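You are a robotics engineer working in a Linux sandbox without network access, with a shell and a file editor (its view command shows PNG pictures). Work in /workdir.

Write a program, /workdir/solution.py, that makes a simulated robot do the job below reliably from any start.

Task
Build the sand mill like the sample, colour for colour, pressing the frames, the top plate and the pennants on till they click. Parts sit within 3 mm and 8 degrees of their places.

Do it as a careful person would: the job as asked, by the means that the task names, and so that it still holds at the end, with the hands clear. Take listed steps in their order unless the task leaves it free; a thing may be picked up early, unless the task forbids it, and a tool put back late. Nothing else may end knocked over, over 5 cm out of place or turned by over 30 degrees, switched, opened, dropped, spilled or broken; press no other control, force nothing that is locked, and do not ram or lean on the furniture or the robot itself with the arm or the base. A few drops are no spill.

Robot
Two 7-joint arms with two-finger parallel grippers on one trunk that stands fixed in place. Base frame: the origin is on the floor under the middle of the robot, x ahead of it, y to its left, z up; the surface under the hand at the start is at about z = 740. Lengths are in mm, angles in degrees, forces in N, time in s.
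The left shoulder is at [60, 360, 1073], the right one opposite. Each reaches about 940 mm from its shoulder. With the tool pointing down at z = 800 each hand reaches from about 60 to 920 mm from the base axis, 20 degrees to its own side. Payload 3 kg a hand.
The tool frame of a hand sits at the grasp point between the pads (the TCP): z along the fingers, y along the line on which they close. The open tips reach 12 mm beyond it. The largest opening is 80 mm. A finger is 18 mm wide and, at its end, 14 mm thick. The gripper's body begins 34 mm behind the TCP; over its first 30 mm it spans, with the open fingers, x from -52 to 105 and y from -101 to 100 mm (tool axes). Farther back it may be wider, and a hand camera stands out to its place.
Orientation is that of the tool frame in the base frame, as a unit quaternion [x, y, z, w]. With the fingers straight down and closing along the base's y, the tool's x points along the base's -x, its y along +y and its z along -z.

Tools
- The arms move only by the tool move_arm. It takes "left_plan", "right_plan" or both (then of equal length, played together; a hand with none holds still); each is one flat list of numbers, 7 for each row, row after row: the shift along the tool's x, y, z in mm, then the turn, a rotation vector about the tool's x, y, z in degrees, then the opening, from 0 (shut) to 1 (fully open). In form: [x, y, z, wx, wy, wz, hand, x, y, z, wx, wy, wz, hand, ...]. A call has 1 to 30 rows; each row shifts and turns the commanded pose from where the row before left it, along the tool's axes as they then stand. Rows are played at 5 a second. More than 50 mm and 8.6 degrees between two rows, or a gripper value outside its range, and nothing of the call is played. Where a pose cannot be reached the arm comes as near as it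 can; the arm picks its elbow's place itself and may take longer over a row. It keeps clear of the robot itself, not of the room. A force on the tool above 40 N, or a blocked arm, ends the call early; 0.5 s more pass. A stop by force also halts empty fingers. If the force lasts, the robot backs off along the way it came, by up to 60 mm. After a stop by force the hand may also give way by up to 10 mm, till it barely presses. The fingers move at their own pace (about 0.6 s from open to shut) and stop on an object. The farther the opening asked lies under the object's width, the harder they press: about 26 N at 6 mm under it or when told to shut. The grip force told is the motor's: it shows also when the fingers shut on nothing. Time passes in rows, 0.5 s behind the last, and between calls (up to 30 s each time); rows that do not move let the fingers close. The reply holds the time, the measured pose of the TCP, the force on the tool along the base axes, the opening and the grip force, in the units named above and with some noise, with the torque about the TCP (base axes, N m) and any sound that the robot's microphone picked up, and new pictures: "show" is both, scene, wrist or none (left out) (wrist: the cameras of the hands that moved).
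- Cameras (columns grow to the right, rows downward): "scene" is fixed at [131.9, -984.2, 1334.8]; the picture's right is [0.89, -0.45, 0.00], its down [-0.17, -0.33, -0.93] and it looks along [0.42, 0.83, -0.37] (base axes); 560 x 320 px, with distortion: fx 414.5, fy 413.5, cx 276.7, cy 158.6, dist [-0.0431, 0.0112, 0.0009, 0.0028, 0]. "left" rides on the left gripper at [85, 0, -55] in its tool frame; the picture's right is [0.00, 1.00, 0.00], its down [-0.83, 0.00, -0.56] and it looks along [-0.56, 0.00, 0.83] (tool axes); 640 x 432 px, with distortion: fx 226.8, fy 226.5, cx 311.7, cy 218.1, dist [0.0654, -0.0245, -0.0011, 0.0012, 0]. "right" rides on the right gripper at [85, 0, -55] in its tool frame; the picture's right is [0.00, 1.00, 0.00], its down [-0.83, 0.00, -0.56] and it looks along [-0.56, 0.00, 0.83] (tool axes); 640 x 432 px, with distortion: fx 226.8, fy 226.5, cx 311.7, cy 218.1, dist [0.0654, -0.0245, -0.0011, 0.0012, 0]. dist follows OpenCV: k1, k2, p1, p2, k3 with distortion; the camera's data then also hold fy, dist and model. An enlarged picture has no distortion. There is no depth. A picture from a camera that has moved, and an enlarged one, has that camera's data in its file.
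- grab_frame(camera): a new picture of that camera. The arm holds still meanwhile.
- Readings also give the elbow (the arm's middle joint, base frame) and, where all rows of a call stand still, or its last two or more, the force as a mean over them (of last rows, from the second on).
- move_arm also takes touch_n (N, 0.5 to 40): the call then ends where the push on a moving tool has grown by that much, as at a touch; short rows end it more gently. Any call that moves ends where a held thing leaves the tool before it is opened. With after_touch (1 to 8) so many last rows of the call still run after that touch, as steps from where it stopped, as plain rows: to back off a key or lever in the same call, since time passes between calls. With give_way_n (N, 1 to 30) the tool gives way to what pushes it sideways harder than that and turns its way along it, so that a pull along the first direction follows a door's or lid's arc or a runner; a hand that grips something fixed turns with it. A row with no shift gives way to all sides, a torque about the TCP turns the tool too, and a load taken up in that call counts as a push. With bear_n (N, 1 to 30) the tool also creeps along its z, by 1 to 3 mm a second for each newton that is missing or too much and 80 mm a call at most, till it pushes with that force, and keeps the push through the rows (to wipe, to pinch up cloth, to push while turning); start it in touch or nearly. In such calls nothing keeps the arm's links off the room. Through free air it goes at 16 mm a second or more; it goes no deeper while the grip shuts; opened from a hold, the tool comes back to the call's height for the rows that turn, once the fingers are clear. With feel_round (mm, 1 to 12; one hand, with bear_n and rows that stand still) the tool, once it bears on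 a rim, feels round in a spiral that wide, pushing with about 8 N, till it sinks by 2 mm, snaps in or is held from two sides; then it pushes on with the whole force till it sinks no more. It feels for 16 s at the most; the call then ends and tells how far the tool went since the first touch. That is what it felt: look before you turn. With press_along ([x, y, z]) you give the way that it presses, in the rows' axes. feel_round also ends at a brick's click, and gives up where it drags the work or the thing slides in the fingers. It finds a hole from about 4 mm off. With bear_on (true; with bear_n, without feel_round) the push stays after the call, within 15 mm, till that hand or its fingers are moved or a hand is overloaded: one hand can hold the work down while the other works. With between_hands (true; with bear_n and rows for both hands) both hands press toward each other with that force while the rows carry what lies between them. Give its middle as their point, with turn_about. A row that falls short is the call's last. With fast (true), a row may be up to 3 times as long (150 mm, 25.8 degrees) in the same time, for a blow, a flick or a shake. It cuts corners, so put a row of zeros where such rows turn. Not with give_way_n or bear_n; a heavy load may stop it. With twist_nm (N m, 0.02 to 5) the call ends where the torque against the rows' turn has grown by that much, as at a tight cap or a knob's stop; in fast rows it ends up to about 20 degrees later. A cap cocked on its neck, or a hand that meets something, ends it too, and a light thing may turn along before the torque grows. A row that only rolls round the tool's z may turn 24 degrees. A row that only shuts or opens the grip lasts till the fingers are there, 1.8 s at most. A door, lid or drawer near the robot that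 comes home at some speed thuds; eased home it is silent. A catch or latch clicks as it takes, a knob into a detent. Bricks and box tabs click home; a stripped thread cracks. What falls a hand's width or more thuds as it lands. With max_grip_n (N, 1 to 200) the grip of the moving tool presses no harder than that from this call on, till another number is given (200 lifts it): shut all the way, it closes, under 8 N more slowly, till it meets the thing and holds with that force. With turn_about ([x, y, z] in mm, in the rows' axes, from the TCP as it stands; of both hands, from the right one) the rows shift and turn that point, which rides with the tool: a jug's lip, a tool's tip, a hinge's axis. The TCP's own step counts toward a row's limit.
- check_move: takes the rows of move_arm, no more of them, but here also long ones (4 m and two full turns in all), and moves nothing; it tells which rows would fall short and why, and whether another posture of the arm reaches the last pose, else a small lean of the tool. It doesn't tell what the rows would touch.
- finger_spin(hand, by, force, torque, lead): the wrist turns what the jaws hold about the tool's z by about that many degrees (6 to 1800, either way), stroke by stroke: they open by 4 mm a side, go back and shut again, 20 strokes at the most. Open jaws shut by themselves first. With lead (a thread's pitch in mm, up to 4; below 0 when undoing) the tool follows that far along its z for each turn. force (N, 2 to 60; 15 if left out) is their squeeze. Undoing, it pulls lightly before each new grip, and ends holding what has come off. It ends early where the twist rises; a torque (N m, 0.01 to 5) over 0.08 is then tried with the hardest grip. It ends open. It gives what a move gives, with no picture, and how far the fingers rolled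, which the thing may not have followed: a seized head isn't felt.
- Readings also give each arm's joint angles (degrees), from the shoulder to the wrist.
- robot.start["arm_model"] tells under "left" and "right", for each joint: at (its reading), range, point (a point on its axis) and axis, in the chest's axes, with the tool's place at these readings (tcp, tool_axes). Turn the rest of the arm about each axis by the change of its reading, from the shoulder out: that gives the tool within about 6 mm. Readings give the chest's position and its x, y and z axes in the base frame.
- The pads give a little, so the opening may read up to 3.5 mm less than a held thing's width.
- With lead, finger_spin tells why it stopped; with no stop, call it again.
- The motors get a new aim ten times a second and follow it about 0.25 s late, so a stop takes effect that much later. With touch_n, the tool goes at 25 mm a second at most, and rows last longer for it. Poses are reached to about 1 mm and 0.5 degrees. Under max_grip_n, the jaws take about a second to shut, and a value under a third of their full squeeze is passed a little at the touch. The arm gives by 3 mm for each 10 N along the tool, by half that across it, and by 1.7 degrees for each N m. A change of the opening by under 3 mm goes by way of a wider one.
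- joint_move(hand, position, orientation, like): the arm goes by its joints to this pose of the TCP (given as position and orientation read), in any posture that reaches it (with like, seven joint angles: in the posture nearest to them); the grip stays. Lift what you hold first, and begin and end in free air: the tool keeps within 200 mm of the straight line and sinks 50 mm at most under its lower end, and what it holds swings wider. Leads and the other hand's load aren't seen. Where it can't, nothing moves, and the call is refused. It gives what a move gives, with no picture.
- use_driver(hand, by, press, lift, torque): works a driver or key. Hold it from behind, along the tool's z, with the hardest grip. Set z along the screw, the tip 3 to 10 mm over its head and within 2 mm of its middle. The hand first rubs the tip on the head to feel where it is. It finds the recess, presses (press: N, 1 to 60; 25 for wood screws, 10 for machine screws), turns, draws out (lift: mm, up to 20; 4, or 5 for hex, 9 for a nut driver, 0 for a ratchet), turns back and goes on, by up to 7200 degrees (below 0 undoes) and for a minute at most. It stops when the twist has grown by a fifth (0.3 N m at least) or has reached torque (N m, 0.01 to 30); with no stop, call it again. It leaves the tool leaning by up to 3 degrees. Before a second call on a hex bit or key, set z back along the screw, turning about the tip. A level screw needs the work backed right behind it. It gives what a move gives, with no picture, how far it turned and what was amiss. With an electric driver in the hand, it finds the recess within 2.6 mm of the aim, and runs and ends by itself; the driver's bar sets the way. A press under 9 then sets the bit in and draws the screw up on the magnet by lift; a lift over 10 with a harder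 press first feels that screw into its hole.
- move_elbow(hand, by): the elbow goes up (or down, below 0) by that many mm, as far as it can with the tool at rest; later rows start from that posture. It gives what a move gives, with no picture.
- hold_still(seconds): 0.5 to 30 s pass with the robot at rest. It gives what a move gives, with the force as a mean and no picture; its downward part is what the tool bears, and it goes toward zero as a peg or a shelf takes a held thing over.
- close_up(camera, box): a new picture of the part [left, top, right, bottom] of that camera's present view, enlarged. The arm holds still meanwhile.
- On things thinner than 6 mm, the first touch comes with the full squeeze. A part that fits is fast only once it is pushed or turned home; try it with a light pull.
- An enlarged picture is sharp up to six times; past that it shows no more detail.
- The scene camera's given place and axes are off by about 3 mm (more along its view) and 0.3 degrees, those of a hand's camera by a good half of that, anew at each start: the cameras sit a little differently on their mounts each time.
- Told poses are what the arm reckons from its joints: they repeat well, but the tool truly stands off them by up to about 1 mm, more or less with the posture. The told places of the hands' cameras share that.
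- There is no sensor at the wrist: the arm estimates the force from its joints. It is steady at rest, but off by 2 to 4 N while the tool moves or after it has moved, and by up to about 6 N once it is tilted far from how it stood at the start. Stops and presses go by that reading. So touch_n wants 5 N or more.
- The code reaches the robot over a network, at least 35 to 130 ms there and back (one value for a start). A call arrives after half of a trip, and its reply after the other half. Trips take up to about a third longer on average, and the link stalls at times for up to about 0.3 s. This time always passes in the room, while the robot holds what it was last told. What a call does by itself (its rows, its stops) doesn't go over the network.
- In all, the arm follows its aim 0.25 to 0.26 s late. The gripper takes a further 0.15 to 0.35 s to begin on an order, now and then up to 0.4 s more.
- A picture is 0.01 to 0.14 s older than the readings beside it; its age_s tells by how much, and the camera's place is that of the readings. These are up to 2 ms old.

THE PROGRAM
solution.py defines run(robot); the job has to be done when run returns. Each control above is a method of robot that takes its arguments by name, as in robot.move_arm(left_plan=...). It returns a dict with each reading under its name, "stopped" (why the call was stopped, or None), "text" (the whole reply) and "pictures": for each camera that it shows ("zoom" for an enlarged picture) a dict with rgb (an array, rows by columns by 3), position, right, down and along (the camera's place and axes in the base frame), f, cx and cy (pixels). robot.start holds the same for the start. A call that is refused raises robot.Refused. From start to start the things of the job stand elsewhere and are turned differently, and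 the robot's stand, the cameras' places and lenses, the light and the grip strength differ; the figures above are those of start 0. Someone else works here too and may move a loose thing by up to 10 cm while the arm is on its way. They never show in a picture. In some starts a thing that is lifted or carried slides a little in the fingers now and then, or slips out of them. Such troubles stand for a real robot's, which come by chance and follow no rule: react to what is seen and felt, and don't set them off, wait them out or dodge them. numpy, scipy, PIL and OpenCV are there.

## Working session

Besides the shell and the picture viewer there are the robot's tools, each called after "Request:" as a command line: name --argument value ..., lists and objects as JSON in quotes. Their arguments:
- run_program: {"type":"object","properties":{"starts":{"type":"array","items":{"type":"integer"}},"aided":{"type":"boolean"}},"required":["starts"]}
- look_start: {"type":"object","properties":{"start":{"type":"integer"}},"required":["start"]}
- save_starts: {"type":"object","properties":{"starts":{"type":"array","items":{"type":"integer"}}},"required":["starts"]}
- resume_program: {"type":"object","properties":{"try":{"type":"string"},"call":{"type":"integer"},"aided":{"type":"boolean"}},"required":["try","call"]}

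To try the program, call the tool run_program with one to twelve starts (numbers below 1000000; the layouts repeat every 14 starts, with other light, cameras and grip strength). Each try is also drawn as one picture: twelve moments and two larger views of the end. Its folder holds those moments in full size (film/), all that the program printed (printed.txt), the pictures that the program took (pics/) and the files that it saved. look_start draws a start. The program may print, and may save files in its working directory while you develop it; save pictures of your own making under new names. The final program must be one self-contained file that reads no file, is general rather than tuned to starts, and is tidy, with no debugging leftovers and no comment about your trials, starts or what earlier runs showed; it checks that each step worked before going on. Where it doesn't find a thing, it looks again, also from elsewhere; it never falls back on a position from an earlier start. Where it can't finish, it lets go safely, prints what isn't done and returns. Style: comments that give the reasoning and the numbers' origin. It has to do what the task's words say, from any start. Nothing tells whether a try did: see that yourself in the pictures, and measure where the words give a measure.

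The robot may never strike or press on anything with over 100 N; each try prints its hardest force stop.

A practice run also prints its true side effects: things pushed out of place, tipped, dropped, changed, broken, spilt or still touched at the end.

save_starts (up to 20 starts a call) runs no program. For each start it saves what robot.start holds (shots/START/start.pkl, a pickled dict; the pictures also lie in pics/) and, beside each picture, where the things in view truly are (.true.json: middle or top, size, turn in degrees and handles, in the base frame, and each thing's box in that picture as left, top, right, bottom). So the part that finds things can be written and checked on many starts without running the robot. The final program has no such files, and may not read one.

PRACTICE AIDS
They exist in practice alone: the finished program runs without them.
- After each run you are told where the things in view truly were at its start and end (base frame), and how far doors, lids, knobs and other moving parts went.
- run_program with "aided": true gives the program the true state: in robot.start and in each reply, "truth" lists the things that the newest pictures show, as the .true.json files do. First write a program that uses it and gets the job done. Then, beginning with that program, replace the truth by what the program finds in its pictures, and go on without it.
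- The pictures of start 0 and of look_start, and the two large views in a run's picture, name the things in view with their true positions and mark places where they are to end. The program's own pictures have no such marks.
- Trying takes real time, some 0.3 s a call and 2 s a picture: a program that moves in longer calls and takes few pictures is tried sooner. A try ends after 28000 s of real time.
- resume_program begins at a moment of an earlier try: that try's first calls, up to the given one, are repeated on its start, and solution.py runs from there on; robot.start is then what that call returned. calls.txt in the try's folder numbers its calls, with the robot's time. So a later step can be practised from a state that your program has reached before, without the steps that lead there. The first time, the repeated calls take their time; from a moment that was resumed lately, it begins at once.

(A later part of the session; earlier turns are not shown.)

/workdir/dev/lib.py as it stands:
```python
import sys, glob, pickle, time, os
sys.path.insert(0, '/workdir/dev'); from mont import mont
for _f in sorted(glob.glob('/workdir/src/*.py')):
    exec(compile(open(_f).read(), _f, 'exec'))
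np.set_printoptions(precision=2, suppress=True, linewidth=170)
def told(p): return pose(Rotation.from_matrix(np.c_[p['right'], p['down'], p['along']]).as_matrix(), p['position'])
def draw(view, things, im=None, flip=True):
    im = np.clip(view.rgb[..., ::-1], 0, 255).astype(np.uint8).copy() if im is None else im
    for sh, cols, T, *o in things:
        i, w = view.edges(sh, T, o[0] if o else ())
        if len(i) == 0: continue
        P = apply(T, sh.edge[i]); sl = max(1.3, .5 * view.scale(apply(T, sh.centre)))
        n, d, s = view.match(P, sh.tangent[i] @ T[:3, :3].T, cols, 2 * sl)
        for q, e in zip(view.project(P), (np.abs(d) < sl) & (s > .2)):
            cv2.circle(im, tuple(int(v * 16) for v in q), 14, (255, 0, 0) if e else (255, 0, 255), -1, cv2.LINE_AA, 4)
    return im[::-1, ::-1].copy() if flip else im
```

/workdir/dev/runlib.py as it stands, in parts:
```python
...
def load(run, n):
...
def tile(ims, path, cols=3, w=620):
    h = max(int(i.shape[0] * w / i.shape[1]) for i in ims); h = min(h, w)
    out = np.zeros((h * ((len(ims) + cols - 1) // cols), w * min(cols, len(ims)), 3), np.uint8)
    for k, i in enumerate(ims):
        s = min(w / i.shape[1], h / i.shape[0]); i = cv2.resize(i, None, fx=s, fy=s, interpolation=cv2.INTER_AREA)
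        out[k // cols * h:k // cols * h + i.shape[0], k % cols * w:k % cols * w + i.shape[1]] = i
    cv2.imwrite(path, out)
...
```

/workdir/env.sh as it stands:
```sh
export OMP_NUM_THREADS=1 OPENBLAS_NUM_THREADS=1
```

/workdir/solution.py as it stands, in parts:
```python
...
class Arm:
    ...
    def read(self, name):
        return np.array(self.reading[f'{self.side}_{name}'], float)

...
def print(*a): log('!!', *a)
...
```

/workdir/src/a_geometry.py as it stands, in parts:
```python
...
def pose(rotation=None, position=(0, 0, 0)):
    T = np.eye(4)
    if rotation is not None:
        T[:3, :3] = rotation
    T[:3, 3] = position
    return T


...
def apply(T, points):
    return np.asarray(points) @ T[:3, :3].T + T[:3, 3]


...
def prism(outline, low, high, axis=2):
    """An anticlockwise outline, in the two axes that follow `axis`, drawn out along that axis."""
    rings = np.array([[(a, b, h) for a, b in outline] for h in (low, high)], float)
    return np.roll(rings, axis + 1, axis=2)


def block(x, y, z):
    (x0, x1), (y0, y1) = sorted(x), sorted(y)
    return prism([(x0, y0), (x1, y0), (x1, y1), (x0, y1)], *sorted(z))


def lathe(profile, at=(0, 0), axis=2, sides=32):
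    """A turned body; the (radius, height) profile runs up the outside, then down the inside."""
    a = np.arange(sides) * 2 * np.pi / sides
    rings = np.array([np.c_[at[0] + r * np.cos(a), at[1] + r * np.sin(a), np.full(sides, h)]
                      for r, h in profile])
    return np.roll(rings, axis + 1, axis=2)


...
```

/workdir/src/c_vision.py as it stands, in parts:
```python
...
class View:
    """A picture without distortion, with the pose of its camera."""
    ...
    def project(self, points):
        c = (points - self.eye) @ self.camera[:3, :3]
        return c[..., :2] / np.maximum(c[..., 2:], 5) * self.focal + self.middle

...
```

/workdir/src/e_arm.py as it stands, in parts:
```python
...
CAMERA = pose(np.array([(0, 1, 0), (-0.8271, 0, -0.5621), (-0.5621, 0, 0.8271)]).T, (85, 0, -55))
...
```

```bash
cd /workdir && ls runs/002_start1 runs/003_start2 runs/005_start2 | head -120; cat dev/ehead.py dev/e2.py | head -80
```

```text
runs/002_start1:
pics

runs/003_start2:
calls.txt
film
film.png
l1.pkl
l1.png
l1_blue_frame.pkl
l1_blue_frame.png
l1_green_frame.pkl
l1_green_frame.png
l1_green_sieve.pkl
l1_green_sieve.png
l1_orange_mill_wheel.pkl
l1_orange_mill_wheel.png
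l1_pink_mill_wheel.pkl
l1_pink_mill_wheel.png
l1_purple_pail.pkl
l1_purple_pail.png
l1_red_frame.pkl
l1_red_frame.png
l1_red_pennant.pkl
l1_red_pennant.png
l1_teal_mill_foot.pkl
l1_teal_mill_foot.png
l1_white_catch_pan.pkl
l1_white_catch_pan.png
l1_white_top_plate.pkl
l1_white_top_plate.png
l1_yellow_mill_wheel.pkl
l1_yellow_mill_wheel.png
pics
printed.txt
r1.pkl
r1.png
r1_0.pkl
r1_0.png
r1_1.pkl
r1_1.png
r1_2.pkl
r1_2.png
r1_3.pkl
r1_3.png
sc_sample.pkl
sc_sample.png
solution.py

runs/005_start2:
calls.txt
film
film.png
fing_0.3.pkl
fing_0.3.png
fing_0.6.pkl
fing_0.6.png
fing_0.pkl
fing_0.png
fing_1.pkl
fing_1.png
fingz_0.3.pkl
fingz_0.3.png
fingz_0.6.pkl
fingz_0.6.png
fingz_0.pkl
fingz_0.png
fingz_1.pkl
fingz_1.png
green_frame_-50_45.pkl
green_frame_-50_45.png
green_frame_0_45.pkl
green_frame_0_45.png
green_frame_0_70.pkl
green_frame_0_70.png
green_frame_40_45.pkl
green_frame_40_45.png
green_sieve_0_35.pkl
green_sieve_0_35.png
green_sieve_0_65.pkl
green_sieve_0_65.png
green_sieve_30_50.pkl
green_sieve_30_50.png
hand_-10.pkl
hand_-10.png
hand_-100.pkl
hand_-100.png
hand_-190.pkl
hand_-190.png
hand_80.pkl
hand_80.png
orange_mill_wheel_-55_45.pkl
orange_mill_wheel_-55_45.png
orange_mill_wheel_0_45.pkl
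orange_mill_wheel_0_45.png
orange_mill_wheel_0_85.pkl
orange_mill_wheel_0_85.png
pics
printed.txt
purple_pail_0_35.pkl
purple_pail_0_35.png
purple_pail_0_85.pkl
purple_pail_0_85.png
purple_pail_30_55.pkl
purple_pail_30_55.png
red_frame_-45_45.pkl
red_frame_-45_45.png
red_frame_0_40.pkl
red_frame_0_40.png
red_frame_0_60.pkl
red_frame_0_60.png
red_pennant_0_25.pkl
red_pennant_0_25.png
red_pennant_0_70.pkl
red_pennant_0_70.png
red_pennant_40_45.pkl
red_pennant_40_45.png
samplelow_30_25.pkl
samplelow_30_25.png
samplemid_50_15.pkl
def run(robot):
    b = Bot(robot); np.set_printoptions(precision=1, suppress=True)
    T = {t['name']: t for t in robot.start['truth']}
    S = np.array(T['sample mill']['centre']); yaw = T['sample mill']['yaw'] + 90
    Rw = Rot.from_euler('z', yaw - 90, degrees=True).as_matrix()
    F = S - Rw @ [190, 78, 0]; F[2] = 752
    W = lambda p: np.array(p, float) @ Rw.T + F
    h = 'left'
    b.go('right', [270, -340, 1080])
    def say(tag, rep):
        extra = [l for l in rep['text'].split('\n') if not l.startswith(('left_', 'right_', 'chest', 'time', 'truth', 'left joints', 'right joints'))]
        print(tag, 't', rep['time_s'], 'p', Rw.T @ (np.array(rep[h + '_position']) - F), 'F', rep[h + '_ft_force'], 'tq', rep[h + '_wrist_torque'], 'gap', rep[h + '_finger_gap'], rep[h + '_gripper_force'], rep['stopped'], {k: v for k, v in rep.items() if not k.startswith(('left_', 'right_', 'chest', 'time', 'truth', 'left j', 'right j', 'text', 'stop', 'pictures'))})
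    def where(name, tag=None):
        pic = b.shot(h, tag or 'tmp')
        for t in pic['truth']:
            if t['name'] == name:
                c = Rw.T @ (np.array(t['centre']) - F); print('   truth', name, c, (t['yaw'] - yaw + 90 + 180) % 360 - 180, t['tilt'], t['foot_top_z'])
                return c, (t['yaw'] - yaw + 90 + 90) % 180 - 90
    def still(n=3, **kw): return b.take(robot.move_arm(**{h + '_plan': [0, 0, 0, 0, 0, 0, b.grip[h]] * n}, **kw))
def run(robot):
    b = Bot(robot)
    T = {t['name']: t for t in robot.start['truth']}
    S = np.array(T['sample mill']['centre']); yaw = T['sample mill']['yaw'] + 90
    Rz = Rot.from_euler('z', yaw, degrees=True).as_matrix()
    F = S + Rz @ [-78, 190, 0]; F[2] = 760
    b.go('left', [450, 400, 1100])
    p, R = cam_pose(S + [0, 0, 0], 330, yaw, 35)
    rep = b.go('right', p, R)
    pic = b.shot('right', 'r1')
    u = proj(pic, S)[0]
    z = b.zoom('right', [u[0] - 150, u[1] - 90, u[0] + 150, u[1] + 112], 'samp')
    b.go('right', [450, -450, 1100], down(0))
    p, R = cam_pose(F + Rz @ [100, 0, 0], 420, yaw, 70)
    rep = b.go('left', p, R)
    pic = b.shot('left', 'l1')
    u = proj(pic, F)[0]
    z = b.zoom('left', [u[0] - 190, u[1] - 128, u[0] + 190, u[1] + 128], 'top')
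```

```bash
cd /workdir && . ./env.sh && grep -n "hand_" -B6 -A6 runs/005_start2/solution.py | head -60; python3 - <<'E'
exec(open('dev/runlib.py').read())
ims=[cv2.imread(f'runs/005_start2/hand_{a}.png') for a in (-10,-100,-190,80)]
print([i.shape for i in ims]); tile(ims,'/tmp/show.png',2,700)
p=pickle.load(open('runs/005_start2/hand_80.pkl','rb')); print({k:v for k,v in p.items() if k not in('rgb','truth')})
E
```

```text
109-        b.zoom('right', [180, 250, 460, 432], f'fingz_{g}')
110-    b.go('right', [450, -300, 1050], down(0), 1)
111-    p, R = cam_pose([500, 150, 1000], 420, 80, 20)
112-    b.go('right', p, R)
113-    for yaw in (-10, -100, -190, 80):
114-        b.go('left', [500, 150, 930], down(yaw)) if yaw != 80 else (b.go('left', [500, 150, 930], down(-55)), b.go('left', [500, 150, 930], down(80)))
115:        z = b.zoom('right', [200, 140, 440, 320], f'hand_{yaw}')
116:        z['other'] = b.pose('left'); z['q'] = b.last['left_joint angles']; b.save(f'hand_{yaw}', z)
117-    print(robot.check_move(left_plan=[-300, 0, 0, 0, 0, 0, 1, 0, 0, 0, 0, 0, -90, 1]))
[(435, 640, 3), (435, 640, 3), (435, 640, 3), (435, 640, 3)]
{'position': array([ 431.2, -237.7, 1143.3]), 'right': array([-0.98,  0.18, -0.  ]), 'down': array([0.06, 0.34, 0.94]), 'along': array([ 0.17,  0.92, -0.34]), 'f': 553.1, 'cx': 301.1, 'cy': 188.9, 'age_s': 0.018, 'other': (array([499.6, 150.2, 930.7]), array([[-0.17, -0.99, -0.  ],
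       [-0.99,  0.17,  0.  ],
       [-0.  ,  0.  , -1.  ]])), 'q': [8.0, 2.4, 17.5, 138.9, -1.4, 39.1, 106.8]}
```

View /tmp/show.png

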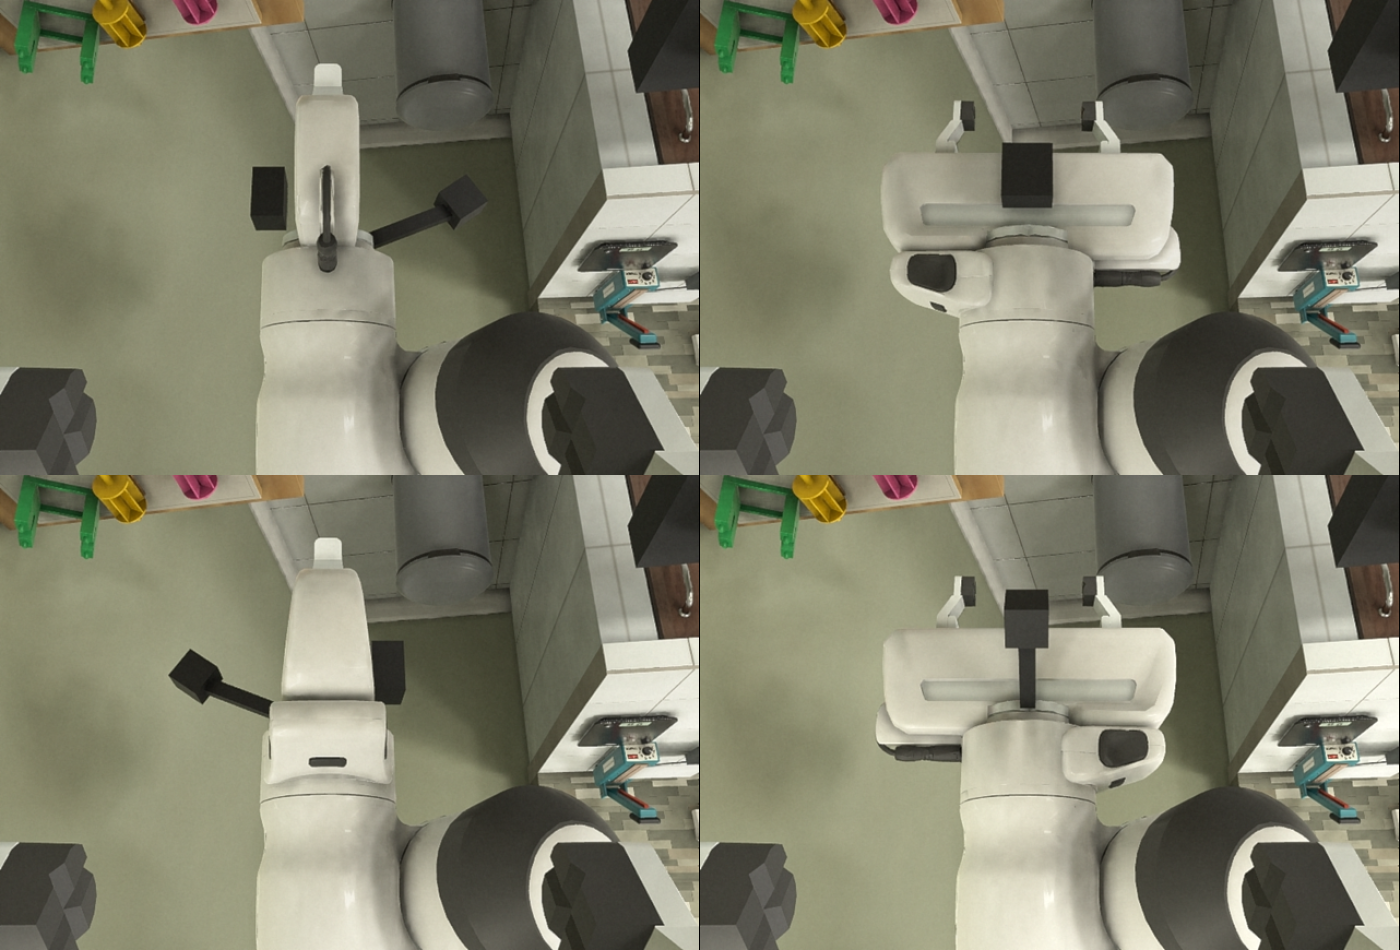

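```bash
cd /workdir && . ./env.sh && cat > /tmp/hm.py <<'E'
exec(open('dev/runlib.py').read())
solids=[prism([(-100,-26),(-34,-18),(-34,18),(-100,26)],-101,101,axis=1), block((-52,-20),(-16,16),(-83,-43)),
 apply(CAMERA, block((-13,13),(-13,13),(-24,0))), block((-35,35),(0,89),(-143,-102)), block((-6,6),(-104,0),(-126,-82)), lathe([(44,-290),(44,-100)],sides=12)]
def ov(p,T,z=1.6):
    v=View(p,told(p)); im=cv2.resize(p['rgb'][...,::-1].copy(),None,fx=z,fy=z,interpolation=cv2.INTER_CUBIC)
    for s in solids:
        q=((v.project(apply(T,s))+.5)*z-.5).round().astype(np.int32)
        cv2.polylines(im,list(q),True,(0,0,255),1,cv2.LINE_AA); cv2.polylines(im,list(q.transpose(1,0,2).copy()),False,(0,0,255),1,cv2.LINE_AA)
    return im
ims=[]
for a in (-10,-100,-190,80):
    p=pickle.load(open(f'runs/005_start2/hand_{a}.pkl','rb')); ims.append(ov(p,pose(p['other'][1],p['other'][0]))[60:520,220:760][::-1,::-1].copy())
for s in (0,1):
    st=pickle.load(open(f'shots/{s}/start.pkl','rb')); p=st['pictures']['scene']
    T=pose(Rotation.from_quat(st['right_orientation']).as_matrix(),st['right_position']); c=(View(p,told(p)).project(apply(T,(0,0,-70)))*3.5).astype(int)
    ims.append(ov(p,T,3.5)[max(0,c[1]-230):c[1]+230,c[0]-270:c[0]+270].copy())
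tile(ims,'/tmp/show.png',3,540)
E
python3 /tmp/hm.py
```

```text
(no output)
```

View /tmp/show.png

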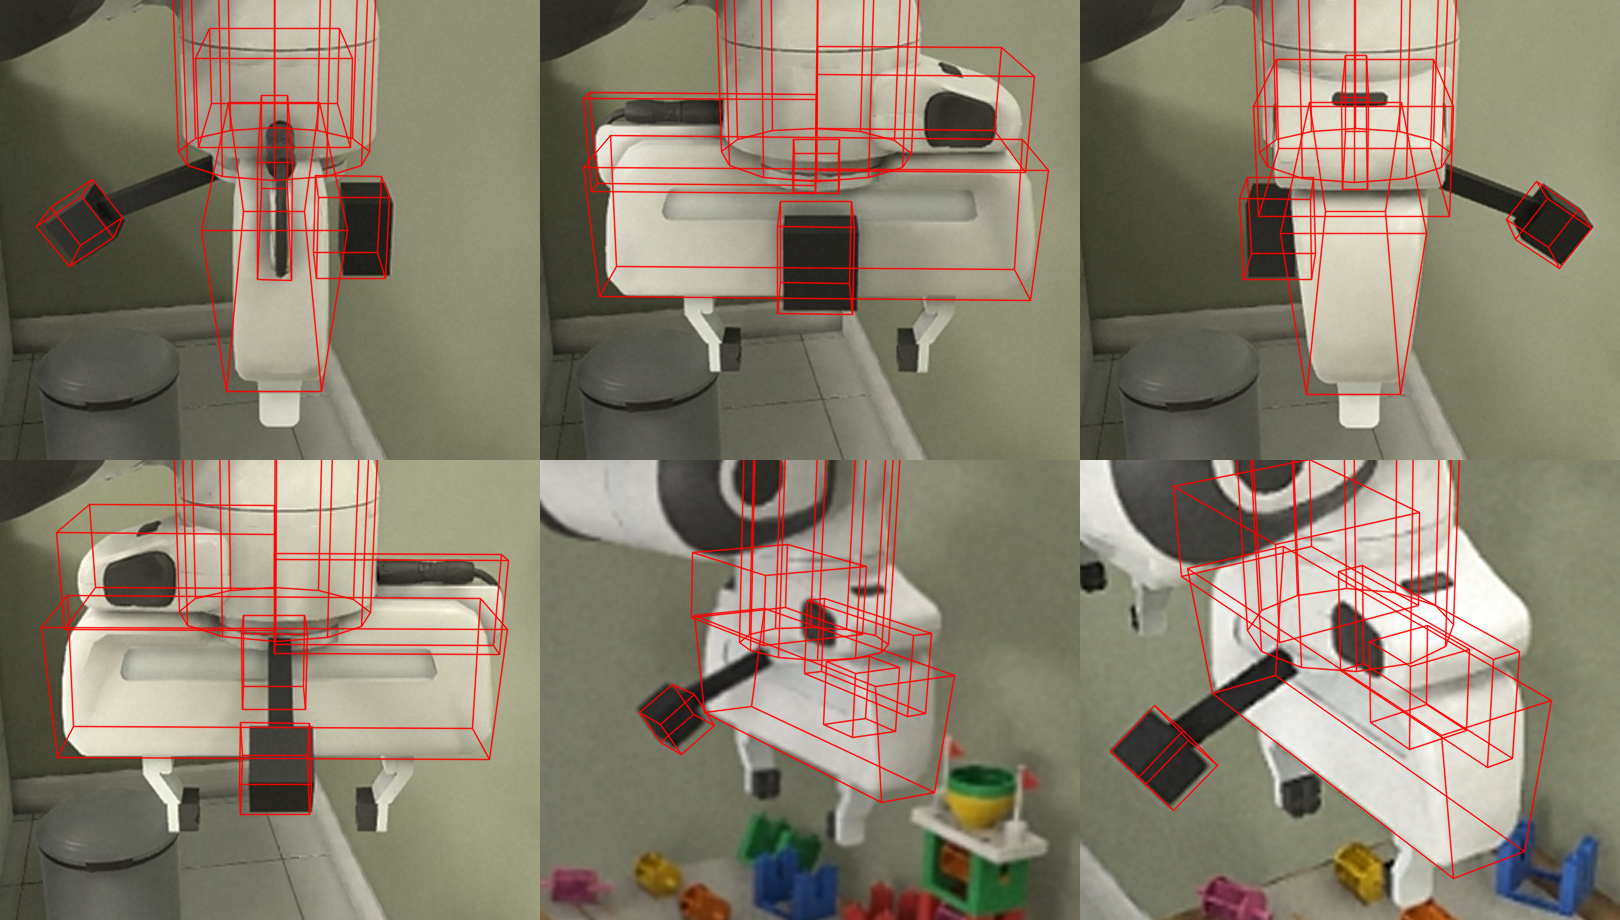

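```bash
cd /workdir && . ./env.sh && python3 - <<'E'
exec(open('dev/runlib.py').read())
fs=sorted(glob.glob('runs/012_start1/film/*'))[3:6]+sorted(glob.glob('runs/012_start2/film/*'))[5:11]
tile([cv2.imread(f) for f in fs],'/tmp/show.png',3,520)
E
```

```text
(no output)
```

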